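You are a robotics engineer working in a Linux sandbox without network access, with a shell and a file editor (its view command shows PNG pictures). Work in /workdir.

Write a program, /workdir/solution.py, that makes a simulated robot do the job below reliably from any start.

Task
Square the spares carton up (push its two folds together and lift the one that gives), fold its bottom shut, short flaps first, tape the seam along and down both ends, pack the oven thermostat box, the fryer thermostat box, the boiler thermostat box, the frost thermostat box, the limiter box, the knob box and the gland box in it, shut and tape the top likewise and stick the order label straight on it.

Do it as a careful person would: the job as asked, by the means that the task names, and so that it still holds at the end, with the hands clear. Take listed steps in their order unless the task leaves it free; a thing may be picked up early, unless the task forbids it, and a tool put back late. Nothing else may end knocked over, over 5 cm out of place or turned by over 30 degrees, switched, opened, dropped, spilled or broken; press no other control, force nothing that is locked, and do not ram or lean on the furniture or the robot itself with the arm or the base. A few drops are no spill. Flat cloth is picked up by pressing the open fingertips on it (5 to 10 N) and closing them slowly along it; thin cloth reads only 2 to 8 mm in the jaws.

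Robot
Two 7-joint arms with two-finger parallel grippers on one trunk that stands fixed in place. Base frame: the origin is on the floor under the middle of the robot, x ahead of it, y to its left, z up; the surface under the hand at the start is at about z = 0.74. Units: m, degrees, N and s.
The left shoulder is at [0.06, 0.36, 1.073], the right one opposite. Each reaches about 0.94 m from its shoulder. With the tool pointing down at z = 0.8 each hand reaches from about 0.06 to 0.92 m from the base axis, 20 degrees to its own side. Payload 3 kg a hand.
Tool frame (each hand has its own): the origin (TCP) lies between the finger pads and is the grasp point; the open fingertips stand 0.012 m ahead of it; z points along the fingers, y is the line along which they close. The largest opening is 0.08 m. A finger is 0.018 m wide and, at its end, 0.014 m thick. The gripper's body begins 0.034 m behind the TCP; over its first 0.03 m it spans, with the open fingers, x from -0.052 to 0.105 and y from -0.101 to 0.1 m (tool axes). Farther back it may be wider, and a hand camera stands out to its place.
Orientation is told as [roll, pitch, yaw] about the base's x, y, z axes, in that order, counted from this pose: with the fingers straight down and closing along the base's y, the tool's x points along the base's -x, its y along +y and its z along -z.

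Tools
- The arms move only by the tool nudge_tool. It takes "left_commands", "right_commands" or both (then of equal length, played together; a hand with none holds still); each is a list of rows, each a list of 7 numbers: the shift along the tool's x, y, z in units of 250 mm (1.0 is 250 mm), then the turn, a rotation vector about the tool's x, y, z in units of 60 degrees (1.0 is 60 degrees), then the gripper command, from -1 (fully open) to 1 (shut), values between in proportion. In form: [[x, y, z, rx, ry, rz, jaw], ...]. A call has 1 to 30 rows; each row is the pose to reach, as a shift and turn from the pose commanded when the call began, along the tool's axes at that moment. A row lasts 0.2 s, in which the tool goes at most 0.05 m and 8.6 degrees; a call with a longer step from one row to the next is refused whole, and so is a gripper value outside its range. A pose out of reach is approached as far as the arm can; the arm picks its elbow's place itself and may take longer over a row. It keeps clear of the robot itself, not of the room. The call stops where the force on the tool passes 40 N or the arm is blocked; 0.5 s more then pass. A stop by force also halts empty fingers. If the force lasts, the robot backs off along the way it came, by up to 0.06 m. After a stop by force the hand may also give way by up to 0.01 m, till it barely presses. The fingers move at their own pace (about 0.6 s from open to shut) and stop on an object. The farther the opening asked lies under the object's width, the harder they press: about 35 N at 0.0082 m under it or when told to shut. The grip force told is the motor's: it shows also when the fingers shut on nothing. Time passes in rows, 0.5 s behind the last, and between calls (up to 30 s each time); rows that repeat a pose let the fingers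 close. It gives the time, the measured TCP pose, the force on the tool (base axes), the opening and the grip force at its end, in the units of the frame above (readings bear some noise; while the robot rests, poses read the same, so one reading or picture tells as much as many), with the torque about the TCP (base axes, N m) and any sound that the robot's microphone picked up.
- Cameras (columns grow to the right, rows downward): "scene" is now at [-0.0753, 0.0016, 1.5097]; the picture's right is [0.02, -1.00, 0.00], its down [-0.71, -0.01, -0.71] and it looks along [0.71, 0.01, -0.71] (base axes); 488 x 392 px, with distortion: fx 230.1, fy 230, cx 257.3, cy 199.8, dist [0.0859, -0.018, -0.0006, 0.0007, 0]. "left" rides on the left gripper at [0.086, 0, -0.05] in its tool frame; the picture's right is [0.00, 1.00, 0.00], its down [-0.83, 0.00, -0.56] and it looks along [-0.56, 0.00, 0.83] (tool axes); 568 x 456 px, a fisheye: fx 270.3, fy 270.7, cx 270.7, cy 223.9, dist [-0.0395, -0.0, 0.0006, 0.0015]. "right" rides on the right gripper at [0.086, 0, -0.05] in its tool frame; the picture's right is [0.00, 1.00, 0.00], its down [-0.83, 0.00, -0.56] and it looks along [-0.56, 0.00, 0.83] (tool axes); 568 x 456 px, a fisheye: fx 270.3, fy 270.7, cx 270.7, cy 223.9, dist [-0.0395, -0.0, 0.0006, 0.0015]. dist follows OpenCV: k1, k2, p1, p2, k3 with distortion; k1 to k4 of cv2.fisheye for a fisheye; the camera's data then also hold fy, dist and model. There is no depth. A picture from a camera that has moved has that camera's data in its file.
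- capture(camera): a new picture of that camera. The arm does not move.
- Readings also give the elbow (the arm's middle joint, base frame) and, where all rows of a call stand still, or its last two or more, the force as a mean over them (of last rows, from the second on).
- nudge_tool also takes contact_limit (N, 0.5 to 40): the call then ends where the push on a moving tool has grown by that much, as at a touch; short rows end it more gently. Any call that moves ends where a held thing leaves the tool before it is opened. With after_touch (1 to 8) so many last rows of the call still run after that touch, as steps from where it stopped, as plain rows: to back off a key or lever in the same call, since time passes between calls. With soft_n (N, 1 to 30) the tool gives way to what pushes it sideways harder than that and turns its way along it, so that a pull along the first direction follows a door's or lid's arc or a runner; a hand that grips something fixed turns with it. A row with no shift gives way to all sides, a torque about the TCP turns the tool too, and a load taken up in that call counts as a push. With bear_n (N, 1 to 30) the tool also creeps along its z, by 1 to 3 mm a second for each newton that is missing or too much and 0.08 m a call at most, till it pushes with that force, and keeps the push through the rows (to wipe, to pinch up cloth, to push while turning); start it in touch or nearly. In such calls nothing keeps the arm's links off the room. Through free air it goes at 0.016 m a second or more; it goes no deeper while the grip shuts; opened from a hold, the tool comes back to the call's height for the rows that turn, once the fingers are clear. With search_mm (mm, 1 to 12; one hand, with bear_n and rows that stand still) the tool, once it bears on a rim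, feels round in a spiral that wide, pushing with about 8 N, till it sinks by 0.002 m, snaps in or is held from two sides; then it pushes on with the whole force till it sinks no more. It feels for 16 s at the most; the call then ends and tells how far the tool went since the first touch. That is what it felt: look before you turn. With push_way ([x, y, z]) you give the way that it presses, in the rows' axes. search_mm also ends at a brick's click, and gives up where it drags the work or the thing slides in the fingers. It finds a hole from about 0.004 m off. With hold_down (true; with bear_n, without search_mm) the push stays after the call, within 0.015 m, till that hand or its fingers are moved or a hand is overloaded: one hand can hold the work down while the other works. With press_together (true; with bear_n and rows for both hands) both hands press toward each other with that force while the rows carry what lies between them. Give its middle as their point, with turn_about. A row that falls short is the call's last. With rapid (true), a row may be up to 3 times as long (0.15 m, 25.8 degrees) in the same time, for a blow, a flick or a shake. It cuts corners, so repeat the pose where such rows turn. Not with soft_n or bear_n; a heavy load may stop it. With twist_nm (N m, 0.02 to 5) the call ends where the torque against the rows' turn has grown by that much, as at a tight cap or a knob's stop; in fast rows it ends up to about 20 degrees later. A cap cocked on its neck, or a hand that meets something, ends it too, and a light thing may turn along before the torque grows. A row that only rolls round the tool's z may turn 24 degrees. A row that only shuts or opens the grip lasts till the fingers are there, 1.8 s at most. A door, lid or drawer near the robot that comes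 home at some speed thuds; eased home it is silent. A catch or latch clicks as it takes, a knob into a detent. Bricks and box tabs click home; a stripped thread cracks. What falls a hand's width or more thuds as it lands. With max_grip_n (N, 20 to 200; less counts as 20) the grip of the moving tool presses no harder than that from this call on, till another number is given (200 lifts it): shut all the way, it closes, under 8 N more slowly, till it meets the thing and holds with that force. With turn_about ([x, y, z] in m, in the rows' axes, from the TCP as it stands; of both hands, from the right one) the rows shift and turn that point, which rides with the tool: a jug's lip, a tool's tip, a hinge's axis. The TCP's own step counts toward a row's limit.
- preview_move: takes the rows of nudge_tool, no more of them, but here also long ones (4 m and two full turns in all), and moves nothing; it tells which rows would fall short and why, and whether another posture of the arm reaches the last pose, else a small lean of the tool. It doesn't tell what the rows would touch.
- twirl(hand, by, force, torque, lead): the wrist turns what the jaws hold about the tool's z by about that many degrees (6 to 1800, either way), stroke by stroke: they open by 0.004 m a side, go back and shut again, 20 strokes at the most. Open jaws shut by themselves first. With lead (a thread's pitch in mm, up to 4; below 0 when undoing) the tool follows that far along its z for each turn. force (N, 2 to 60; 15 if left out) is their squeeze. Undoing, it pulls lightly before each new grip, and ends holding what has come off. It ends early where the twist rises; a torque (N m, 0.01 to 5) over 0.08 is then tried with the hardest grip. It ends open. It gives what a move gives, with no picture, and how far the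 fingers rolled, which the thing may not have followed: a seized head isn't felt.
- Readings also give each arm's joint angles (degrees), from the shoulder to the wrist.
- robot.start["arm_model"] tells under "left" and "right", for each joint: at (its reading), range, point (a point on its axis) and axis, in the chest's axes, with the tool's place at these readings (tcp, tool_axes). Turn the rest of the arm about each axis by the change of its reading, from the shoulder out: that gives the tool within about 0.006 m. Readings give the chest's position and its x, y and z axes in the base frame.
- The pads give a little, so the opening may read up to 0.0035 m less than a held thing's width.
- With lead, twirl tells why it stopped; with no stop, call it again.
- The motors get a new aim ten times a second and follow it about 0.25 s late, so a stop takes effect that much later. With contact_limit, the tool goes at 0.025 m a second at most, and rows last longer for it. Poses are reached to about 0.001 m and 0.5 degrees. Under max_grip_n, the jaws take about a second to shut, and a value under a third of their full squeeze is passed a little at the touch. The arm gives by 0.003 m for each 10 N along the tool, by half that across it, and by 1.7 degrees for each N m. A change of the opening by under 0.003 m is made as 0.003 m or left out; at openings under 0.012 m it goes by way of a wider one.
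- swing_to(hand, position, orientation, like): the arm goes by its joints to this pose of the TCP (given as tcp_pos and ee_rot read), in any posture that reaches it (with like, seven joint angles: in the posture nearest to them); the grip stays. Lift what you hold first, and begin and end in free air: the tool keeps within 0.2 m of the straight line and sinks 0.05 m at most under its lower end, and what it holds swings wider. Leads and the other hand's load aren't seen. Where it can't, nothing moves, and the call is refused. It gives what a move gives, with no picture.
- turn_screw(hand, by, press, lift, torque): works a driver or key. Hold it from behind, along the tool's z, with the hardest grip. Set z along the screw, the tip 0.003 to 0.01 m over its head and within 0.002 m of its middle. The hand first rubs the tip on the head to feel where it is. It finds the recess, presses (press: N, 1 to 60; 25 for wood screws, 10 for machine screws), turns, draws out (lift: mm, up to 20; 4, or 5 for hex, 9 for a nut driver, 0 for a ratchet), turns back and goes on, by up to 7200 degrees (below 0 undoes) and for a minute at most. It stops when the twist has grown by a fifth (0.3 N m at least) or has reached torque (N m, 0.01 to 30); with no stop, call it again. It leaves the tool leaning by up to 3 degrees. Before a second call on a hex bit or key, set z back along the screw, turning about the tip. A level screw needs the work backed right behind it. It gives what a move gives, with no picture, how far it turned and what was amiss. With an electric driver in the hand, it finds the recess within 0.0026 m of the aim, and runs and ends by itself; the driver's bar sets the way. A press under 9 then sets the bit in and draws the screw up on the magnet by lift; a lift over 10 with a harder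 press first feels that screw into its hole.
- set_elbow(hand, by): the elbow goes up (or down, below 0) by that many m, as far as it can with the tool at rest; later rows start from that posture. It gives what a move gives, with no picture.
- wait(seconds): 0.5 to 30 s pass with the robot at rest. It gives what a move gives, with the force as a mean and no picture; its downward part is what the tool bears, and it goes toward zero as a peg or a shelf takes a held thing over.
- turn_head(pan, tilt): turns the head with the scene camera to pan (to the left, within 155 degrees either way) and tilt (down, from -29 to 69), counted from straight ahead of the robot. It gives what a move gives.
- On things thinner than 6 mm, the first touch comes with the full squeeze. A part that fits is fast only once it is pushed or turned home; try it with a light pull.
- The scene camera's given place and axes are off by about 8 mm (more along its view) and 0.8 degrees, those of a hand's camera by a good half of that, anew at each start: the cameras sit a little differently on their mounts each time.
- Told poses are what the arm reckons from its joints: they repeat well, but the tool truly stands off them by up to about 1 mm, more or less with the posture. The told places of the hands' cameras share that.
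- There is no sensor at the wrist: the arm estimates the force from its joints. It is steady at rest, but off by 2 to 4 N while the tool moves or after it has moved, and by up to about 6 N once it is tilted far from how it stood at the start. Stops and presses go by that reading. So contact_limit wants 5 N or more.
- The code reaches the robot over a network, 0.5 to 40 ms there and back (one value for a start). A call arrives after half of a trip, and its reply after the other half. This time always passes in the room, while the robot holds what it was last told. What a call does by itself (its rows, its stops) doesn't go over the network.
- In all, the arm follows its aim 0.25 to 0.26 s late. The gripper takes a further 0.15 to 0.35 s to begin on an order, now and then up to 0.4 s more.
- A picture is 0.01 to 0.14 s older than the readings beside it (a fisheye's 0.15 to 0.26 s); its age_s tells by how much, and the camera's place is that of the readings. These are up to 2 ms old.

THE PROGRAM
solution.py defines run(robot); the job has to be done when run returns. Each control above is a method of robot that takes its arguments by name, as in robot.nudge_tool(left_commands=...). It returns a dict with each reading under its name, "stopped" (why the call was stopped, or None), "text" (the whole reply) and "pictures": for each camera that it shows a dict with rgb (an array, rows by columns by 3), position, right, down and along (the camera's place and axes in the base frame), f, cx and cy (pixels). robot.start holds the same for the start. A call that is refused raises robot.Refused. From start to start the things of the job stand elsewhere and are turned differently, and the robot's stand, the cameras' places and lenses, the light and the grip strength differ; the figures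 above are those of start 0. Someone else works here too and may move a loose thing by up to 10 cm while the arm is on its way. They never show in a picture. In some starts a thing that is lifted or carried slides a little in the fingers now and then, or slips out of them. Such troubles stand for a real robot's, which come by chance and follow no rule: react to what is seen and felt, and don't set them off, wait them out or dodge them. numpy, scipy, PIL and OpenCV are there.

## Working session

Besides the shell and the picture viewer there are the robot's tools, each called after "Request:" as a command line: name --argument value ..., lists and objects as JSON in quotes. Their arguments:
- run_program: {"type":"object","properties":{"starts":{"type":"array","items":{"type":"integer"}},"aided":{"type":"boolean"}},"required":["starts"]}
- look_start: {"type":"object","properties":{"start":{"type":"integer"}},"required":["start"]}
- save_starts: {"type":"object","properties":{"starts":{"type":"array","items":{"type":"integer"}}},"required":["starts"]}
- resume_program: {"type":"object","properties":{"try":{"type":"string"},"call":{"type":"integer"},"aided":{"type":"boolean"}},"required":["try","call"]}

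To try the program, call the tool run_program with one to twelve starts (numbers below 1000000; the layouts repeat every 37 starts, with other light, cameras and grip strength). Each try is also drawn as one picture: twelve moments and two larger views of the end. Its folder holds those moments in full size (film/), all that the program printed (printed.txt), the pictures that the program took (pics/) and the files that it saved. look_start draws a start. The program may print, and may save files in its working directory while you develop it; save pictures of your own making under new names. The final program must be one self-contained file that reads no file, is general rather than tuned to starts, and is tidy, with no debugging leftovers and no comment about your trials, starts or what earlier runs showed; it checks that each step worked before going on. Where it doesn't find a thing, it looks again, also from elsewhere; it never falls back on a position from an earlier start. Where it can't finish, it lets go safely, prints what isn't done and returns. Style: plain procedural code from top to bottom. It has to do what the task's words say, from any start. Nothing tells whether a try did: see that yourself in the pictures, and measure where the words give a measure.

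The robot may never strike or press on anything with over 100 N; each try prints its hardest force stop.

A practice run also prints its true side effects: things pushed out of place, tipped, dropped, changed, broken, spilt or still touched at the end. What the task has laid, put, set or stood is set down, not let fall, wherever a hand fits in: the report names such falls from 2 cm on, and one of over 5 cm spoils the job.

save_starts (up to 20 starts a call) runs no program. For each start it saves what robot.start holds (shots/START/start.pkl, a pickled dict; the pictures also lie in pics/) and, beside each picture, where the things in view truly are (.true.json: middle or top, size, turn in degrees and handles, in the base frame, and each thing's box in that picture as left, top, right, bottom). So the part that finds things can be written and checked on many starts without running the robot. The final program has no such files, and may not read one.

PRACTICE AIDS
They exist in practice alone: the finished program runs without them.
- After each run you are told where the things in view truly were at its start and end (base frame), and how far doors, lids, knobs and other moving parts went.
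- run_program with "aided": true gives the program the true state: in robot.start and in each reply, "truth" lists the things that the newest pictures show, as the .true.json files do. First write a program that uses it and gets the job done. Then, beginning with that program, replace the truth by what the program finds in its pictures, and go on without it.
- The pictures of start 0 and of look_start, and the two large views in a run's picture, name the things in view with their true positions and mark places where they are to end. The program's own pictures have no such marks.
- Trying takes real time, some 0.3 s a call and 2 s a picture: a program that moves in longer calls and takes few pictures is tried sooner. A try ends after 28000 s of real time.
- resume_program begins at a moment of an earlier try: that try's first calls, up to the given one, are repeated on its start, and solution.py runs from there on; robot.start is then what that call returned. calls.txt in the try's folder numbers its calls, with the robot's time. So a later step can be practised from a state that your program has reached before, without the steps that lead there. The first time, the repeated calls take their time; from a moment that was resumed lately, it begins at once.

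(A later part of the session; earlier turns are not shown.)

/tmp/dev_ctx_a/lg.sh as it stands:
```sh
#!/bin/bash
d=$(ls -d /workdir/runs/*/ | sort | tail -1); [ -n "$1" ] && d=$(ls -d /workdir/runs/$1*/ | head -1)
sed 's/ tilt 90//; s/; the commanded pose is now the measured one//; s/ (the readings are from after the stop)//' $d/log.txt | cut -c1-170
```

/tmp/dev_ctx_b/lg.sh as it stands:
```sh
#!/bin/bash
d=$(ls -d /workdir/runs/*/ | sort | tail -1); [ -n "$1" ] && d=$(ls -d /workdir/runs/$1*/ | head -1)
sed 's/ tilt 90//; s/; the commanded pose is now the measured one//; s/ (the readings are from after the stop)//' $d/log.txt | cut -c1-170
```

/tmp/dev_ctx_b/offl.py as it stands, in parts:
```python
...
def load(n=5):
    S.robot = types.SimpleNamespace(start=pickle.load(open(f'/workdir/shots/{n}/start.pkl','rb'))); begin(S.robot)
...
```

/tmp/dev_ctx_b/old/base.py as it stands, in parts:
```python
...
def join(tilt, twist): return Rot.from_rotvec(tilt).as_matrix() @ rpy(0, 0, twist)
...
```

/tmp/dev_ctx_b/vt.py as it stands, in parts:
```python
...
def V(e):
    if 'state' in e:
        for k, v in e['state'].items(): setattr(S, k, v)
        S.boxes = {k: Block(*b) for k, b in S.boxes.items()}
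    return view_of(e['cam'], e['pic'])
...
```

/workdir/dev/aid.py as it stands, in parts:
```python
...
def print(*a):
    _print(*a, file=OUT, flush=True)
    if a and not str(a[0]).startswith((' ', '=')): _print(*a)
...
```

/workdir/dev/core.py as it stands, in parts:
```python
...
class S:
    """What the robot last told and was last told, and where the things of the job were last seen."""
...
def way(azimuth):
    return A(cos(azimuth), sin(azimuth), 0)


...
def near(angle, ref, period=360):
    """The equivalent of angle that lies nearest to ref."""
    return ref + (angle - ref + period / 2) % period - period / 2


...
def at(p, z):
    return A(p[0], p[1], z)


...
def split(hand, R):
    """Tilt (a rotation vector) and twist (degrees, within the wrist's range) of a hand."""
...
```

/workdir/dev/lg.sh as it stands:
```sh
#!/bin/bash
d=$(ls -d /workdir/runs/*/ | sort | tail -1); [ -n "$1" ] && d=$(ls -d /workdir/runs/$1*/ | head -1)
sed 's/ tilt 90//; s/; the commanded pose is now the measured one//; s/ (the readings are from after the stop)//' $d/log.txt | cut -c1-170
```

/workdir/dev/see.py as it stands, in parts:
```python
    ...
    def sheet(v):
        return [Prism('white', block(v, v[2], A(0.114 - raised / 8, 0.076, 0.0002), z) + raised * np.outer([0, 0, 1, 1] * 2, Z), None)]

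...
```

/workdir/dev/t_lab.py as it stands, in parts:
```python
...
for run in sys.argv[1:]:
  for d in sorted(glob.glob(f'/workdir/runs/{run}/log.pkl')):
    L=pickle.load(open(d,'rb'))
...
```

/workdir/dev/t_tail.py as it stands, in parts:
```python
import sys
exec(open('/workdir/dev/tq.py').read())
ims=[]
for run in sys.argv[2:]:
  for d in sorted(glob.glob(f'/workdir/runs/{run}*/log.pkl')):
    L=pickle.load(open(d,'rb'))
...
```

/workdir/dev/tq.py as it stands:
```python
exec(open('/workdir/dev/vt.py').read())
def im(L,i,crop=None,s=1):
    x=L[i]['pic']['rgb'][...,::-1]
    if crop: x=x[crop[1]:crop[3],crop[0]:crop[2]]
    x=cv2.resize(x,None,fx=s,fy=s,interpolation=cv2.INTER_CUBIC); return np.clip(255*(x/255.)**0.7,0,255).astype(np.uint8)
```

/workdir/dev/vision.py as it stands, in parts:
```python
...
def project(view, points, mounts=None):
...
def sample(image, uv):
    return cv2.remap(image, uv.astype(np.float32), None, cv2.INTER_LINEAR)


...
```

View /workdir/view/a.png

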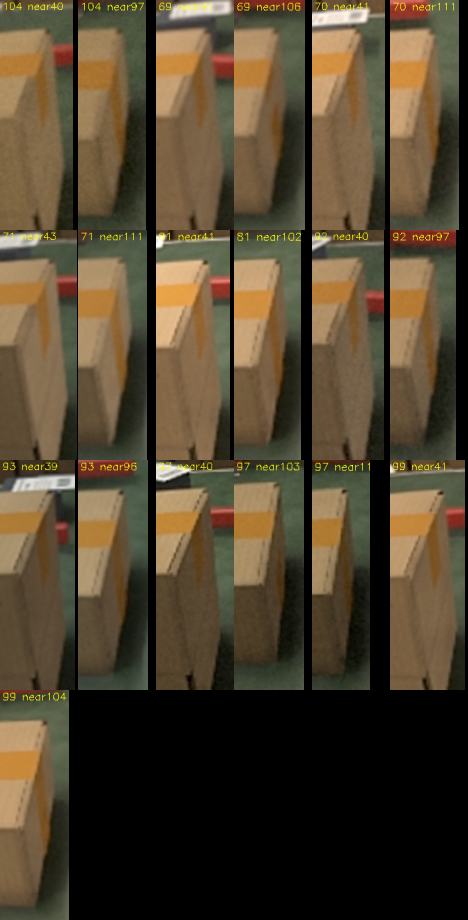

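```bash
cd /workdir/dev; cat > t_z.py <<'E'
import sys
exec(open('/workdir/dev/tq.py').read())
ims=[]
for run,idx in (('112_start69',[41,106]),('112_start97',None),('112_start93',[96])):
    L=pickle.load(open(f'/workdir/runs/{run}/log.pkl','rb'))
    for i,e in enumerate(L):
        if e['tag']!='near' or (idx and i not in idx): continue
        v=V(e); al=way(near(S.yaw,0,180))
        # rectify the near wall
        ys=np.arange(0.09,-0.09,-0.0007); zs=np.arange(0.0,-0.11,-0.0007)
        P=at(S.centre,S.top)-0.124*al+ys[None,:,None]*np.cross(Z,al)+zs[:,None,None]*Z
        x=sample(v.rgb,project(v,P))[...,::-1]; x=np.clip(255*(x/np.percentile(x,99))**0.8,0,255).astype(np.uint8).copy()
        cv2.putText(x,run[9:]+' '+str(i),(3,14),0,0.5,(0,255,255),1); ims.append(x)
sheet(ims,3,200)
E
python3 t_z.py; ./lg.sh 112_start69 | grep -n -A32 "== 7" | cut -c1-150
```

```text
136:== 7 tape the top call 433 t 815
137-   carton [15 -4] 89.2 sk1 0.80 err [0 -0] -0.8
138-   turned F [1 0 1] [-1 4 -4] lag [0 0 0] [1 -1 -0] th=90 ltf=87 rtf=87 ftf=42 btf=37 [634 77 792] 0.0
139-   settle left (array([-52.,  31.,  41., 112.,  56.,  78.,  48.]), array([-16.,  25.,   0., 110.,  70.,  92.,  42.])) [-0 1 -0]
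140-   carton [0 -0] -0.2 sk-1 0.97 err [1 -0] -0.2
141-   gun [610 -350] -9.6 1.00 err [2 -1] 0.4
142-   label [602 -522] 5.8 1.00 err [1 -0] -0.2
143-   aside 0.0
144-   gun gripped [-41 17 -1] -10.0 0 0.022
145-   force 20.2
146-   settle right (array([ 5., 52., 16., 61., 65., 64., 72.]), array([16., 51., -4., 60., 79., 71., 71.])) [-1 1 1]
147-   [154. -52.] [3. 0.] 0.022 [-0.6  0.4 -0.2]  | 14 57 0 60 79 68 64
148-   slide [-1 2] 0.69
149-   gun start [-41 17 -0] -16.0 89 0.022
150-   [154. -52.] [3. 0.] 0.022 [0.2 0.1 0.1]  | 14 57 1 60 79 68 64
151-   [119. -52.] [3. 0.] 0.0228 [-0.9  0.6 -0.4]  | 14 48 2 74 81 66 58
152-   [107.  -8.] [3. 0.] 0.024 [-2.   0.4 -0.3] rip | 15 42 0 78 82 66 59
153-   [112.   7.] [10.  0.] 0.0226 [-0.5  0.6 -1.6] rip | 15 37 1 86 83 63 51
154-   [110.   7.] [10.  0.] 0.0226 [-1.   0.7 -4.9]  | 15 36 1 86 84 63 51
155-   [54.  7.] [10.  0.] 0.0284 [-0.4  1.  -4.2]  | 16 27 2 100 86 61 45
156-   [-116.    7.] [10.  0.] 0.028 [ 0.   0.1 -4.1] rip, rip, rip | 18 4 7 133 98 57 34
157-   [-142.    1.] [96.  0.] 0.022 [-0.1  0.   0.3] rip, rip | 25 23 11 163 144 93 -102
158-   [-142.   -6.] [96.  0.] 0.022 [ 1.8  0.  -1. ] rip | 25 25 11 162 143 95 -104
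159-   [-138.   -6.] [96.  0.] 0.0222 [ 0.8 -0.4 -1.3] rip | 25 25 10 161 143 95 -104
160-   [-138.  -35.] [96.  0.] 0.025 [ 1.3 -0.2 -1.4]  | 25 32 9 158 141 97 -107
161-   [-138.  -49.] [96.  0.] 0.0238 [1.9 0.1 0.6] rip, snap, rip | 25 36 9 157 141 98 -107
162-   [-138.  -51.] [62.  5.] 0.0238 [1.1 0.6 0.1] rip | 21 6 15 161 141 69 -61
163-   [-138.  -52.] [48.  5.] 0.024 [ 0.5  0.5 -0.3]  | 20 1 15 156 134 60 -38
164-   [-138.  -52.] [44.  5.] 0.024 [ 0.  -0.  -0.3] snap | 20 0 14 155 130 59 -32
165-   [-138.  -53.] [40.  5.] 0.024 [ 0.6  0.5 -0.2]  | 19 1 14 153 127 58 -25
166-   [-184.  -53.] [40.  5.] 0.024 [-0.   0.4  0.1]  | 22 -5 16 159 132 58 -27
167-   [-169.   30.] [8. 0.] 0.022 [ 0.5  0.1 -0.2]  | 17 -5 10 140 98 56 39
168-   taped F [2 0 -0] [-2 6 -8] lag [-0 0 0] [-0 -0 0] th=90 ltf=90 ftf=90 btf=90 [634 77 792] 0.0
```

View /workdir/view/a.png

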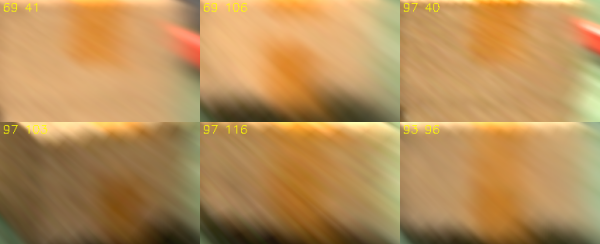

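```bash
cd /workdir/dev; cat > t_wall.py <<'E'
import sys
exec(open('/workdir/dev/tq.py').read())
ims=[]; tag=sys.argv[1]
for run in sys.argv[2:]:
  for d in sorted(glob.glob(f'/workdir/runs/{run}*/log.pkl')):
    L=pickle.load(open(d,'rb'))
    for i,e in enumerate(L):
        if e['tag']!=tag: continue
        v=V(e); al=way(near(S.yaw,0,180))
        ys=np.arange(0.06,-0.06,-0.001); zs=np.arange(0.0,-0.105,-0.001)
        P=at(S.centre,S.top)+(0.124 if tag=='far' else -0.124)*al+ys[None,:,None]*np.cross(Z,al)+zs[:,None,None]*Z
        x=sample(v.rgb,project(v,P))[...,::-1]; x=np.clip(255*(x/np.percentile(x,99))**1.3,0,255).astype(np.uint8).copy()
        cv2.putText(x,d.split('/')[-2].replace('_start','/')+'bt'[S.top<0.9]+str(i),(2,100),0,0.4,(255,255,0),1); ims.append(x)
print(len(ims)); sheet(ims,12,105)
E
python3 t_wall.py near 10 11; ls /workdir/runs | tail -70 | tr '\n' ' '
```

```text
58
086_start14 086_start21 086_start3 086_start33 087_start21 088_start3 089_start3 090_start3 091_start3 092_start14 093_start14 094_start14 095_start1 095_start2 095_start4 095_start6 096_start1 097_start1 098_start11 098_start12 098_start13 098_start15 098_start16 098_start24 098_start35 098_start6 098_start7 098_start9 099_start35 100_start35 101_start9 102_start9 103_start9 104_start13 107_start24 107_start27 107_start31 107_start9 108_start9 109_start37 109_start40 109_start45 109_start47 109_start54 109_start55 109_start56 109_start57 109_start58 109_start59 110_start42 110_start54 110_start56 110_start58 110_start60 110_start62 110_start63 110_start65 110_start66 110_start67 111_start66 112_start104 112_start69 112_start70 112_start71 112_start73 112_start81 112_start92 112_start93 112_start97 112_start99 
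```

View /workdir/view/a.png

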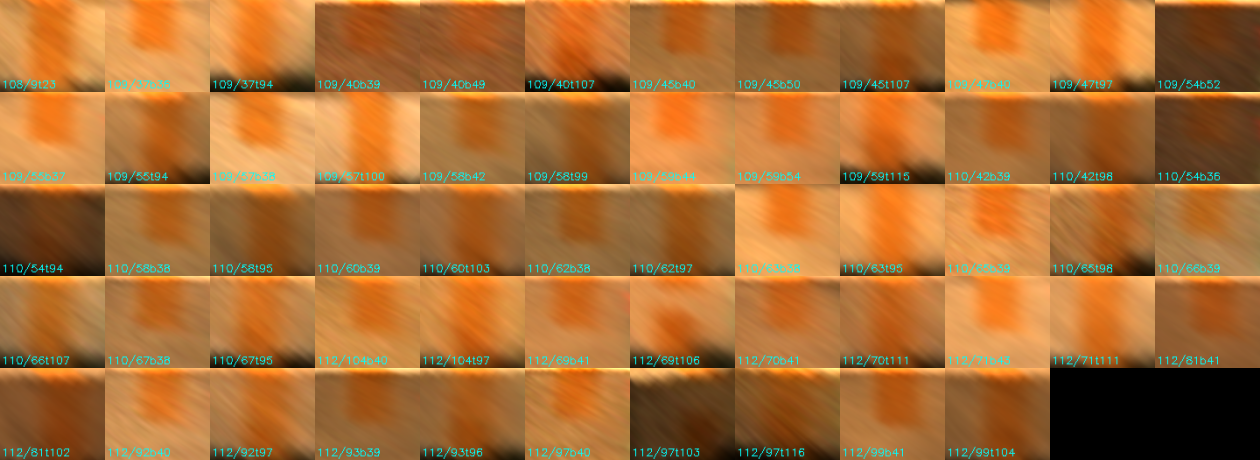

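```bash
cd /workdir/dev; cat > t_pass.py <<'E'
import glob,sys,re
for run in sys.argv[1:]:
  for d in sorted(glob.glob(f'/workdir/runs/{run}*/log.txt')):
    rows=[];force=None;st='b'
    for l in open(d):
        if l.startswith('== 7'): st='t'
        if l.startswith('   force'): force=l.split()[1]; rows=[]
        m=re.match(r'\s+\[\s*(-?\d+)\.\s+(-?\d+)\.\] \[\s*(\d+)\.\s+(\d+)\.\] (\S+) \[(.*?)\] (.*?) ?\|',l)
        if m: rows.append((int(m[1]),int(m[2]),int(m[3]),float(m[5]),[float(x) for x in m[6].split()],''.join(w[0] for w in m[7].replace(',','').split())))
        if l.startswith('   whole'):
            s=' '.join(f"{r[0]+142 if r[1]>-10 else r[1]}:{round((r[3]-0.022)*1e4)}({r[4][0]:.1f},{r[4][2]:.1f}){r[5]}" for r in rows if r[2]==96)
            print(d.split('/')[-2].replace('_start','/')+st,force,s,'|',''.join(r[5] or '.' for r in rows if 30<r[2]<90),l.split()[1][0])
E
python3 t_pass.py 107 108 109 110 112
```

```text
107/24b 33.7 0:1(0.2,-0.1) 0:1(0.1,0.5) 4:1(0.9,0.5) -35:1(0.4,0.2) -49:1(0.7,0.1) | ..srs. F
107/24b 33.7 0:1(0.1,0.1) 0:1(0.4,0.2) 4:1(0.1,0.3) 6:1(0.0,-0.2) 8:1(1.3,0.6)r -35:1(1.4,0.2)r -49:1(1.4,1.0)r | ...s. T
107/24t 34.1 0:1(-0.0,1.0) 0:1(0.4,1.0) 4:1(-0.3,0.8) 6:1(-0.1,0.4) 8:1(0.7,0.5) 9:1(2.2,0.8)r -35:1(2.9,0.7)r -49:1(2.8,0.5)r | srsrsrsrsrs. T
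107/27b 32.1 0:0(0.6,0.1) 0:0(0.6,-0.2) 4:0(0.1,0.2) 6:0(0.5,0.5) 8:0(1.1,0.1) 9:0(2.7,0.9)r -35:0(2.6,0.4)r -49:0(2.6,0.8)r | ...s. T
107/27t 31.9 0:0(1.3,-0.3) 0:0(0.8,-0.0) 4:0(1.6,0.2) -35:0(1.4,-0.3) -49:0(1.5,-0.2) | ....s. F
107/27t 32.1 0:0(1.5,0.4) 0:0(0.9,-0.2) 4:0(0.4,-0.5) 6:0(1.5,-0.1) -35:0(1.4,-0.6) -49:0(1.2,-0.1) | .sr.s. F
107/31b 43.2 0:0(0.5,-0.4) 0:0(1.1,0.0) 4:0(2.1,-0.2)r -35:0(2.4,0.1)r -49:0(2.3,0.2)r | ...s. T
107/31t 42.7 0:0(0.4,0.7) 0:0(1.1,1.8) 4:0(1.2,0.9) 6:0(1.3,1.0) 8:0(0.6,1.9) 9:0(1.0,1.2) 10:0(2.5,1.5)r -35:0(2.8,1.3)r -49:0(2.7,1.9)r | .srsr.srs. T
107/9b 20.8 0:0(0.6,1.5) 0:0(1.3,1.4) 4:0(1.1,1.6) 6:0(0.9,1.2) 8:0(2.3,1.8) -35:0(2.3,1.6)r -49:0(2.4,1.1)r | ...s. T
107/9t 20.9 0:0(-0.0,-0.4) 0:0(0.1,-0.2) 4:0(0.4,-0.0) 6:0(1.8,-0.4)r -35:0(1.9,-0.6)r -49:0(1.9,-0.1)r | srsr.s. F
107/9t 20.7 0:0(1.0,0.8) 0:0(1.1,0.7) 4:0(0.4,0.5) 6:0(1.6,0.5)r 8:0(3.0,0.2) -35:0(3.1,1.0)r -49:0(3.1,0.4)r | sr..s. T
108/9t 20.9 0:0(0.8,-0.5) 0:0(0.4,-0.4) 4:0(0.9,-0.2) 6:0(1.8,-0.3)r -35:0(1.6,0.1)r -49:0(1.6,-0.1)r | ...s. T
109/37b 35.2 0:0(0.2,0.2) 0:0(0.8,-0.4) 4:0(1.6,0.1) 6:0(3.1,-0.1)r -35:0(2.8,0.3)r -49:0(3.0,0.5)r | ...s. T
109/37t 34.5 0:0(1.4,0.1) 0:0(0.2,0.3) 4:0(0.5,0.5) 6:0(0.9,0.2) 8:0(2.4,0.4)r -35:0(2.1,0.7)r -49:0(2.1,0.1)r | srsrsrsrsrsrsrsrsrs. T
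109/40b 24.9 0:0(-0.2,-0.1) 0:0(0.3,0.1) 4:0(0.7,0.2)r -35:0(0.8,-0.1) -49:0(0.9,-0.4) | r..s. F
109/40b 24.8 0:0(0.4,-0.2) 0:0(0.7,-0.0) 4:0(0.4,-0.0) 6:0(1.7,0.4)r -35:0(1.9,-0.1)r -49:0(1.4,0.2)r | ...s. T
109/40t 25.2 0:0(0.2,-0.0)r 0:0(2.2,-0.3)r 4:0(6.5,-0.4) -35:0(6.0,0.6)r -49:0(5.7,0.4)r | sr..s. T
109/45b 39.0 0:0(0.9,-0.1) 0:0(0.9,-0.3) 4:0(0.0,-0.2) 6:0(0.8,0.5)r -35:0(0.9,0.1) -49:0(0.8,0.1) | r..s. F
109/45b 39.0 0:0(0.9,0.4) 0:0(0.9,0.6) 4:0(0.9,0.4) 6:0(1.8,-0.0) 8:0(3.3,0.5)r -35:0(3.5,0.1)r -49:0(3.4,0.3)r | ...s. T
109/45t 38.2 0:0(-0.2,-0.2) 0:0(0.4,-0.0) 4:0(0.4,-0.1) 6:0(0.8,0.5) 8:0(2.4,0.8)r -35:0(2.4,-0.0)r -49:0(2.2,0.2)r | srsrsrsrsrsrs. T
109/47b 44.5 0:1(0.5,0.2) 0:1(0.4,-0.2) 4:1(0.7,0.6) 6:1(0.2,0.2) 8:1(1.6,0.4)r -35:1(1.4,0.3)r -49:1(1.7,0.3)r | ...s. T
109/47t 44.2 0:1(0.3,0.4) 0:1(0.7,0.5) 4:1(0.3,0.3) 6:1(1.0,-0.2) 8:1(1.6,0.3)r -35:1(1.8,0.5)r -49:1(1.6,0.3)r | ..srsrs. T
109/54b 31.1 0:0(0.7,0.2) 0:0(0.9,0.2) 4:0(0.7,0.3) 6:0(1.2,0.1) 8:0(2.7,0.5)r -35:0(3.1,0.2)r -49:0(2.9,0.1)r | ...s. T
109/55b 38.5 0:0(0.7,-0.1) 0:0(0.9,-0.1) 4:0(0.8,0.1) 6:0(0.6,-0.1) 8:0(2.2,0.5)r -35:0(2.4,0.3)r -49:0(2.4,-0.4)r | ...s. T
109/55t 38.8 0:0(0.6,-0.1) 0:0(0.1,0.2) 4:0(1.4,-0.1) 6:0(2.9,0.4)r -35:0(2.9,0.4)r -49:0(3.2,0.2)r | srsrsrsrsrsrsrs. T
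109/57b 43.2 0:-1(0.0,0.9) 0:-1(0.6,0.3) 4:-1(0.7,0.1) 6:-1(0.8,0.7) 8:-1(1.9,0.4) 9:-1(3.3,0.3)r -35:-1(3.3,0.9)r -49:-1(3.2,0.5)r | ...s. T
109/57t 43.1 0:-1(0.5,0.5) 0:-1(0.4,0.3) 4:-1(0.4,0.5) 6:-1(0.4,0.7) 8:-1(1.6,0.3) 9:-1(3.1,0.6)r -35:-1(3.1,0.5)r -49:-1(3.1,0.4)r | srsrsr.s. T
109/58b 34.3 0:0(1.0,0.0) 0:0(0.5,0.5) 4:0(0.8,0.5) 6:0(1.4,0.2) 8:0(2.8,0.3)r -35:0(2.8,0.3)r -49:0(2.8,0.5)r | ...s. T
109/58t 34.0 0:0(0.5,0.1) 0:0(0.6,0.2) 4:0(0.3,0.1) 6:0(0.7,-0.4) 8:0(2.2,0.3)r -35:0(2.1,-0.3)r -49:0(2.4,0.1)r | srsr..srs. T
109/59b 30.0 0:1(0.8,0.1)r 0:1(2.0,-0.1) 4:1(2.1,-1.5)r -35:21(2.2,-2.2) -49:8(2.4,0.9)r | ...s. F
109/59b 30.4 0:1(0.4,0.1) 0:1(0.4,0.1) 4:1(0.7,0.2) 6:1(1.7,-0.6) 8:1(2.5,-0.7)r -35:1(4.1,-0.2)r -49:1(4.1,0.3)r | ...s. T
109/59t 30.4 0:1(0.7,-0.1) 0:1(0.5,-0.2) 4:1(0.4,-0.2) 6:1(1.7,-0.7) 8:1(3.1,-0.2)r -35:1(3.8,-0.0)r -49:1(3.8,0.6)r | srsrsrsrsr.s. T
110/42b 35.7 0:1(0.8,-0.0) 0:1(1.0,-0.5) 4:1(1.0,-0.2) 6:1(0.9,-0.6) 8:1(2.4,0.1)r -35:1(2.7,-0.4)r -49:1(2.7,-0.1)r | ...s. T
110/42t 35.8 0:1(0.5,-0.2) 0:1(0.3,-0.1) 4:1(0.3,-0.2) 6:1(0.2,0.4) 8:1(1.6,-0.2)r -35:1(1.9,0.3)r -49:1(1.8,0.5)r | ...s. T
110/54b 31.0 0:0(0.8,0.2) 0:0(0.7,-0.2) 4:0(0.5,0.1) 6:0(1.3,1.0) 8:0(2.8,0.9)r -35:0(2.8,0.9)r -49:0(2.8,0.2)r | ...s. T
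110/54t 30.7 0:0(0.4,0.2) 0:0(0.6,-0.7) 4:0(0.6,0.2) 6:0(2.1,0.2)r -35:0(2.4,-0.3)r -49:0(2.2,0.7)r | srsrsrsrsrs. T
110/58b 34.1 0:0(0.6,0.2) 0:0(0.4,-0.4) 4:0(0.3,0.3) 6:0(0.4,-0.0) 8:0(1.2,0.4) 9:0(2.7,0.3)r -35:0(2.7,-0.2)r -49:0(2.6,-0.4)r | ...s. T
110/58t 33.4 0:0(0.8,0.2) 0:0(0.7,-0.6) 4:0(0.6,-0.0) 6:0(0.6,-0.3) 8:0(2.1,0.2)r -35:0(2.3,0.1)r -49:0(2.2,-0.3)r | ...s. T
110/60b 30.9 0:0(0.3,-0.1) 0:0(0.1,0.6) 4:0(0.2,0.5) 6:0(0.3,-0.0) 8:0(1.6,0.8)r -35:0(1.6,0.4)r -49:0(1.9,1.0)r | ...s. T
110/60t 31.1 0:0(0.3,0.4) 0:0(0.4,0.2) 4:0(-0.0,0.1) 6:0(-0.0,-0.1) 8:0(1.0,0.7) 9:0(2.4,0.6)r -35:0(2.7,0.1)r -49:0(2.5,0.1)r | srsrsr..s. T
110/62b 27.2 0:0(0.9,-0.2) 0:0(0.9,-0.6) 4:0(0.4,-0.4) 6:0(0.3,0.5) 8:0(1.7,0.1)r -35:0(1.8,-0.2)r -49:0(1.9,0.1)r | ...s. T
110/62t 27.5 0:0(0.5,-0.5) 0:0(-0.3,-0.5) 4:0(0.2,-0.3) 6:0(0.3,-0.8) 8:0(1.0,0.3) 9:0(2.4,0.1)r -35:0(2.5,0.5)r -49:0(2.5,-0.0)r | srsrsrsr.s. T
110/63b 38.3 0:1(0.4,-0.3) 0:1(0.8,0.2) 4:1(0.5,-0.1) 6:1(0.3,0.8) 8:1(1.0,0.4) 9:1(2.4,0.3)r -35:1(2.8,0.4)r -49:1(2.6,0.7)r | ...s. T
110/63t 38.9 0:1(0.9,-0.0) 0:1(0.6,0.4) 4:1(0.9,0.3) 6:1(0.4,0.4) 8:1(0.1,-0.1) 9:1(1.2,0.7)r -35:1(1.7,0.2)r -49:1(1.7,0.8)r | ...s. T
110/65b 40.9 0:0(0.9,0.1) 0:0(0.3,-0.1) 4:0(0.1,-0.2) 6:0(0.8,0.6) 8:0(2.3,0.1)r -35:0(2.5,0.2)r -49:0(2.3,0.2)r | ...s. T
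110/65t 40.7 0:0(0.4,0.1) 0:0(0.6,-0.2) 4:0(2.7,-0.1)r -35:0(2.8,0.3)r -49:0(2.8,0.2)r | srsrsrsrsr.s. T
110/66b 38.7 0:0(0.2,0.2) 0:0(0.4,0.5) 4:0(0.4,-0.2) 6:0(0.4,0.4) 8:0(1.8,0.1)r -35:0(2.3,0.3)r -49:0(2.2,0.4)r | ...s. T
110/66t 39.3 0:0(0.4,0.4) 0:0(0.3,0.3) 4:0(0.9,0.6) 6:0(1.2,0.5) 8:0(2.6,0.1)r -35:0(2.6,0.6)r -49:0(2.5,0.4)r | srsr.srsrs. T
110/67b 40.5 0:0(0.5,0.5) 0:0(1.0,-0.1) 4:0(0.2,0.9)r -35:0(0.7,0.2) -49:0(0.8,0.1) | r..s. T
110/67t 40.0 0:0(0.8,0.4) 0:0(0.3,-0.0) 4:0(0.4,0.1) 6:0(2.0,0.6)r -35:0(2.6,0.9)r -49:0(2.2,0.7)r | .srsrsrsrsrs. T
112/104b 26.0 0:0(0.6,0.1) 0:0(0.2,0.1) 4:0(1.0,0.3) 6:0(1.4,-0.2)r -35:0(1.6,0.3)r -49:0(1.5,0.2)r | ...s. T
112/104t 26.0 0:0(1.2,0.1) 0:0(0.5,-0.3) 4:0(0.3,-0.0) 6:0(1.6,-0.5)r -35:0(1.5,0.4)r -49:0(1.6,-0.1)r | ....s. T
112/69b 19.8 0:0(1.1,0.2) 0:0(0.7,0.6) 4:0(0.3,0.6) 6:0(1.8,1.0) 8:0(3.2,1.0)r -35:0(3.1,0.8)r -49:0(3.3,0.6)r | ...s. T
112/69t 20.2 0:0(-0.1,0.3)rr 0:0(1.8,-1.0)r 4:2(0.8,-1.3)r -35:30(1.3,-1.4) -49:18(1.9,0.6)rsr | r.s.. T
112/70b 26.8 0:1(0.7,0.2) 0:1(0.9,0.2) 4:1(0.7,0.4) 6:1(1.2,-0.2)r -35:1(1.7,0.2) -49:1(1.6,0.3) | r..s. T
112/70t 27.0 0:1(0.6,-0.1) 0:1(0.3,-0.0) 4:1(0.5,0.2) 6:1(0.6,-0.4) 8:1(2.2,0.1)r -35:1(2.6,0.6) -49:1(2.5,0.3) | rsr.s. T
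112/71b 36.5 0:0(1.3,-0.3) 0:0(1.0,-0.0) 4:0(0.9,-0.4) 6:0(1.2,0.1) 8:0(2.6,-0.0)r -35:0(2.5,-0.1)r -49:0(2.6,-0.0)r | ...s. T
112/71t 36.9 0:0(0.3,-0.1) 0:0(0.4,-0.2) 4:0(-0.0,0.5) 6:0(1.0,0.1) 8:0(1.0,0.3) 9:0(2.5,0.4)r -35:0(2.5,0.4)r -49:0(2.7,0.2)r | srsr..srs. T
112/81b 38.5 0:-2(1.2,0.3) 0:-2(0.8,0.2) 4:-2(0.5,-0.2) 6:-2(0.4,0.4) 8:-2(0.7,0.8) 9:-2(2.2,0.4)r -35:-2(2.5,0.1)r -49:-2(2.4,0.7)r | ...s. T
112/81t 37.6 0:-2(0.5,0.4) 0:-2(0.7,0.1) 4:-2(0.9,0.2) 6:-2(0.5,0.5) 8:-2(1.2,-0.0)r -35:-2(1.3,-0.0) -49:-2(1.3,-0.2) | r..s. T
112/92b 28.8 0:1(1.5,1.2) 0:1(1.6,1.1) 4:1(1.9,1.2) 6:1(1.4,0.8) 8:1(1.5,1.5) 9:1(2.5,1.1) 10:1(4.0,1.5)r -35:1(4.0,1.3)r -49:1(3.9,0.6)r | ...s. T
112/92t 29.1 0:1(0.7,-0.1) 0:1(0.6,0.5) 4:1(0.3,0.7) 6:1(1.2,0.1) 8:1(2.7,0.3)r -35:1(2.8,-0.0)r -49:1(2.7,-0.5)r | srsrsr..s. T
112/93b 30.1 0:1(0.3,-0.2) 0:1(0.6,-0.4) 4:1(0.8,-0.0) 6:1(0.5,-0.4) 8:1(1.9,0.7) 9:1(3.4,0.6)r -35:1(3.2,0.5)r -49:1(3.2,0.1)r | ...s. T
112/93t 29.8 0:1(0.8,-0.0) 0:1(0.4,-0.3) 4:1(0.8,-0.3) 6:1(0.8,0.2) 8:1(2.2,-0.1) 9:1(3.7,0.4)r -35:1(3.6,-0.6)r -49:1(3.8,-0.3)r | srsrsrsrsrsrs. T
112/97b 27.5 0:3(0.6,-0.6)r 0:-1(1.7,-0.2)r 4:-1(1.7,-1.6)r -35:20(3.5,-2.5) -49:3(3.4,0.8)r | ...s. T
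112/97t 27.9 0:-1(0.6,0.5)r 0:-1(1.2,-1.6) 4:-1(1.9,-1.5) 6:1(2.0,-1.8) 8:1(3.1,-1.3) 9:3(4.1,-1.5) -35:30(2.2,-1.7) -49:45(0.9,-2.3) | .r.r..r.rr F
112/97t 27.7 0:1(0.5,0.8)r 0:1(1.5,0.7) 4:1(5.9,0.9)r -35:1(5.6,0.4)r -49:1(5.6,0.2)r | sr..s. T
112/99b 41.5 0:0(0.2,0.3) 0:0(0.5,0.2) 4:0(1.0,0.4) 6:0(0.8,0.6) 8:0(2.2,0.3)r -35:0(2.3,0.3)r -49:0(2.3,0.4)r | ...s. T
112/99t 41.5 0:0(0.3,0.5) 0:0(0.3,-0.1) 4:0(0.1,0.3) 6:0(0.8,-0.2) 8:0(2.2,0.3)r -35:0(2.3,0.6)r -49:0(2.2,-0.4)r | .srsrsrs. T
```

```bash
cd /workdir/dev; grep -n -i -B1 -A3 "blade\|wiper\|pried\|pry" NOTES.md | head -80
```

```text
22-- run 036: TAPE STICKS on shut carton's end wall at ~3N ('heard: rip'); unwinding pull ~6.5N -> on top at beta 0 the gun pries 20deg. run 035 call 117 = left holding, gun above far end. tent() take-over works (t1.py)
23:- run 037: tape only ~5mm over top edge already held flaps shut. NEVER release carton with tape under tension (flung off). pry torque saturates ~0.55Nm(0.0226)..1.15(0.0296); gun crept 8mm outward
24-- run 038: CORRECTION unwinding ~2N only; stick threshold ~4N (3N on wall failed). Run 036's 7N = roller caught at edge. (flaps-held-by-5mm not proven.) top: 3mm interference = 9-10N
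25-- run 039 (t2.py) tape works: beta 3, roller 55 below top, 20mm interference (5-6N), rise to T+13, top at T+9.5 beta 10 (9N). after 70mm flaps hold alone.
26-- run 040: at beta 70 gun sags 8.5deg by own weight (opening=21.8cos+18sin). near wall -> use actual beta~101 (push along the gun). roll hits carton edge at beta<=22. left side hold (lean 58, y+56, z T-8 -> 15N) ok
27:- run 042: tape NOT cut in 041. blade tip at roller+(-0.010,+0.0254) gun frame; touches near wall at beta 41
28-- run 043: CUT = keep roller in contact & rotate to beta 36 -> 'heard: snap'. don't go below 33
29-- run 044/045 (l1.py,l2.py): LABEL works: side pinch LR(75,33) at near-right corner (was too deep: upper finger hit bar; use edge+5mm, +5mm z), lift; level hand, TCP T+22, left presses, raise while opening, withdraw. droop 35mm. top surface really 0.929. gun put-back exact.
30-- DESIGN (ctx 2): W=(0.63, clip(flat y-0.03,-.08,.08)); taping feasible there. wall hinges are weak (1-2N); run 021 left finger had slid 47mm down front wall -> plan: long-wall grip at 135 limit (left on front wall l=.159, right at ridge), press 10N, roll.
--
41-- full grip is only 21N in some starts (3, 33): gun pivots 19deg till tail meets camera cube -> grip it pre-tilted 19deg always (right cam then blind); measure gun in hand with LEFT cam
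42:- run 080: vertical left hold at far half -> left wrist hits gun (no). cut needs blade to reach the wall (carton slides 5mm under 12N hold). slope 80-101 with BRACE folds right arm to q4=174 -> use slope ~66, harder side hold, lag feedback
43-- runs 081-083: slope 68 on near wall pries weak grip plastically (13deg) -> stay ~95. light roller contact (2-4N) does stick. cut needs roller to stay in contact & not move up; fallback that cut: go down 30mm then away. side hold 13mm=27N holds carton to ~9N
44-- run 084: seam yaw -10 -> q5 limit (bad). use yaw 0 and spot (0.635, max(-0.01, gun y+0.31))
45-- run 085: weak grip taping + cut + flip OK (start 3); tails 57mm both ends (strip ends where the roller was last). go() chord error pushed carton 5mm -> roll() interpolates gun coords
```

```bash
cd /workdir/dev; python3 t_wall.py far 10 11; ./lg.sh 112_start69 | grep "gun back\|gun start"; ./lg.sh 109_start59 | grep -A26 "== 3" | cut -c1-120
```

```text
58
   gun start [-39 17 0] -12.0 89 0.022
   gun back [-43 17 -0] -10.0 1 0.022
   gun start [-41 17 -0] -16.0 89 0.022
   gun back [-45 17 -1] -10.0 1 0.022
== 3 tape the bottom call 134 t 249
   carton [-3 1] 85.3 sk-0 0.99 err [-0 -2] -0.7
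   turned F [-3 -1 -2] [-1 -1 -1] lag [0 0 -0] [0 -0 -0] th=90 lbf=87 rbf=87 fbf=41 bbf=43 [632 29 921] 0.0
   carton [-3 -2] -0.5 sk-1 0.97 err [-0 -2] -0.5
   gun [682 -281] 21.7 1.00 err [1 0] -0.3
   label [705 -469] 9.6 1.00 err [-1 -0] -0.4
   aside 0.0
   gun gripped [-42 18 1] 22.0 0 0.0221
   force 30.0
   settle right (array([10., 50., 14., 53., 63., 65., 82.]), array([18., 50., -4., 52., 77., 71., 81.])) [1 -0 0]
   [154. -52.] [3. 0.] 0.0221 [-0.1 -0.2  0.1]  | 16 52 1 57 76 67 73
   slide [4 1] 0.75
   gun start [-40 18 2] -5.0 90 0.0221
   [154. -52.] [3. 0.] 0.0221 [-0.2  0.3 -0.1]  | 16 53 1 57 76 67 73
   [119. -52.] [3. 0.] 0.0224 [-1.5  0.8 -1.4]  | 16 44 2 72 79 63 65
   [112.  -8.] [3. 0.] 0.0231 [-1.5  1.1 -0.2] rip, rip | 17 40 2 73 78 64 68
   [112.   7.] [10.  0.] 0.0224 [-1.5  1.4 -2.9] rip | 19 33 0 81 81 61 60
   [110.   7.] [10.  0.] 0.0224 [-1.5  1.2 -5.2]  | 19 32 0 82 81 61 60
   [54.  7.] [10.  0.] 0.0269 [-0.1  0.3 -7.2]  | 19 23 2 96 84 59 55
   [-116.    7.] [10.  0.] 0.0265 [-0.1  0.4 -7.8] rip, rip, rip | 22 -2 7 128 95 52 46
   [-142.    1.] [96.  0.] 0.0221 [0.8 0.3 0.1] rip | 22 3 26 165 157 80 -92
   [-142.   -6.] [96.  0.] 0.0221 [ 2.   0.1 -0.1]  | 22 5 25 164 156 81 -94
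   [-138.   -6.] [96.  0.] 0.0221 [ 2.1 -0.6 -1.5] rip | 22 6 25 164 155 82 -95
   [-138.  -35.] [96.  0.] 0.0241 [ 2.2 -1.  -2.2]  | 21 14 23 162 152 86 -100
   [-138.  -49.] [96.  0.] 0.0228 [2.4 0.6 0.9] rip | 21 17 22 161 152 86 -100
   [-138.  -51.] [62.  2.] 0.0224 [1.4 0.2 0.5]  | 21 -9 25 158 146 56 -45
   [-138.  -52.] [48.  2.] 0.0224 [1.6 0.5 0.6]  | 21 -11 22 153 135 50 -22
```

View /workdir/view/a.png

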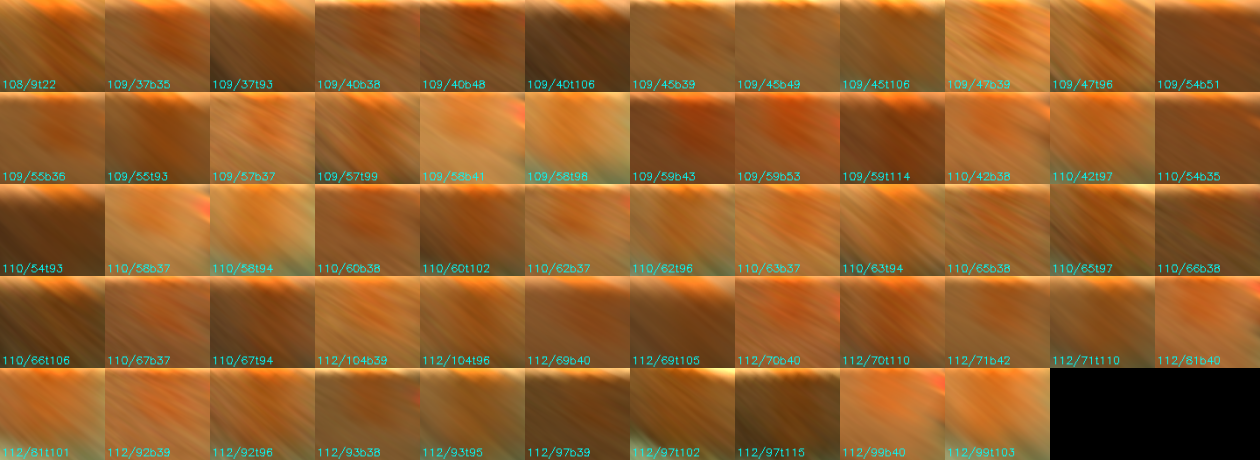

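```bash
cd /workdir/runs; ls 112_start97; grep -l "left the tool" 1[01]*/log.txt | while read f; do echo $f $(grep -A1 "left the tool" $f | grep -v "^--" | cut -c1-75 | tr '\n' ' ' | sed 's/stopped in row//g; s/the held thing left the tool//g'); done; ls -d 109* 110* 112* | wc -l; tail -5 112_start97/printed.txt
```

```text
calls.txt
film
film.png
log.pkl
log.txt
pics
printed.txt
solution.py
stages.pkl
107_start9/log.txt The boiler thermostat box: 4 (left hand): the held thing lef gripped boiler thermostat 0.0505 613.5 take_gun: 5 (right hand): ; the TROUBLE call 423 t 849 ['take_gun:1282', 'go:162'] qL[-56 35 38 106 51 8 tape_seam: 4 (right hand): ; the TROUBLE call 552 t 1102 ['tape_seam:1542', 'tape:1328', 'go:162'] qL[ -9
108_start9/log.txt take_gun: 5 (right hand): ; the TROUBLE call 422 t 848 ['take_gun:1288', 'go:162'] qL[-55 35 37 105 50 8
109_start45/log.txt take_gun: 8 (right hand): ; the TROUBLE call 129 t 242 ['take_gun:1294', 'go:162'] qL[-19 28 -2 107 67 9
109_start57/log.txt The fryer thermostat box: 4 (left hand): the held thing left pack_boxes: 11 (left hand): the force on the tool passed its
110_start66/log.txt tape_seam: 10 (right hand): ; th TROUBLE call 439 t 825 ['tape_seam:1588', 'tape:1372', 'go:165'] qL[-36
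112_start69/log.txt The fryer thermostat box: 6 (left hand): the held thing left gripped fryer thermostat 0.0508 541.5 The fryer thermostat box: 4 (left hand): the held thing left settle left (array([-34., -4., 37., 112., 2., 71., 3.]), array([
112_start70/log.txt The fryer thermostat box: 10 (left hand): the held thing lef settle right False [-0 -0 -2] The knob box: 4 (left hand): ; t gripped knob 0.0486 668.9 The knob box: 9 (left hand): ; t BOX knob 0.85 [631 283] err [-0 0] 30 True 90 80 The knob box: 7 (left hand): ; t BOX knob 0.80 [641 264] err [-0 -2] -6 False 90 84
112_start71/log.txt The limiter box: 13 (left hand): the held thing left the too move limiter ('left', 180, 15, 0, 0.018, 0) take_gun: 5 (right hand): ; the TROUBLE call 477 t 892 ['take_gun:1336', 'go:165'] qL[-31 26 17 111 65 8
112_start81/log.txt The limiter box: 4 (left hand): gripped limiter 0.0449 648.6
112_start92/log.txt The gland box: 10 (left hand): ; gun [618 -307] 2.0 1.00 err [1 1] -0.0
112_start97/log.txt The boiler thermostat box: 7 (left hand): the held thing lef gripped boiler thermostat 0.0508 604.0 take_gun: 5 (right hand): ; the TROUBLE call 512 t 967 ['take_gun:1336', 'go:165'] qL[-16 25 0 110 70 9
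30
The boiler thermostat box: stopped in row 7 (left hand): the held thing left the tool; the commanded pose is now the measured one
take_gun: stopped in row 5 (right hand): the held thing left the tool; the commanded pose is now the measured one
The label lies 0.8 degrees off the seam.
The carton is packed, taped and labelled.
```

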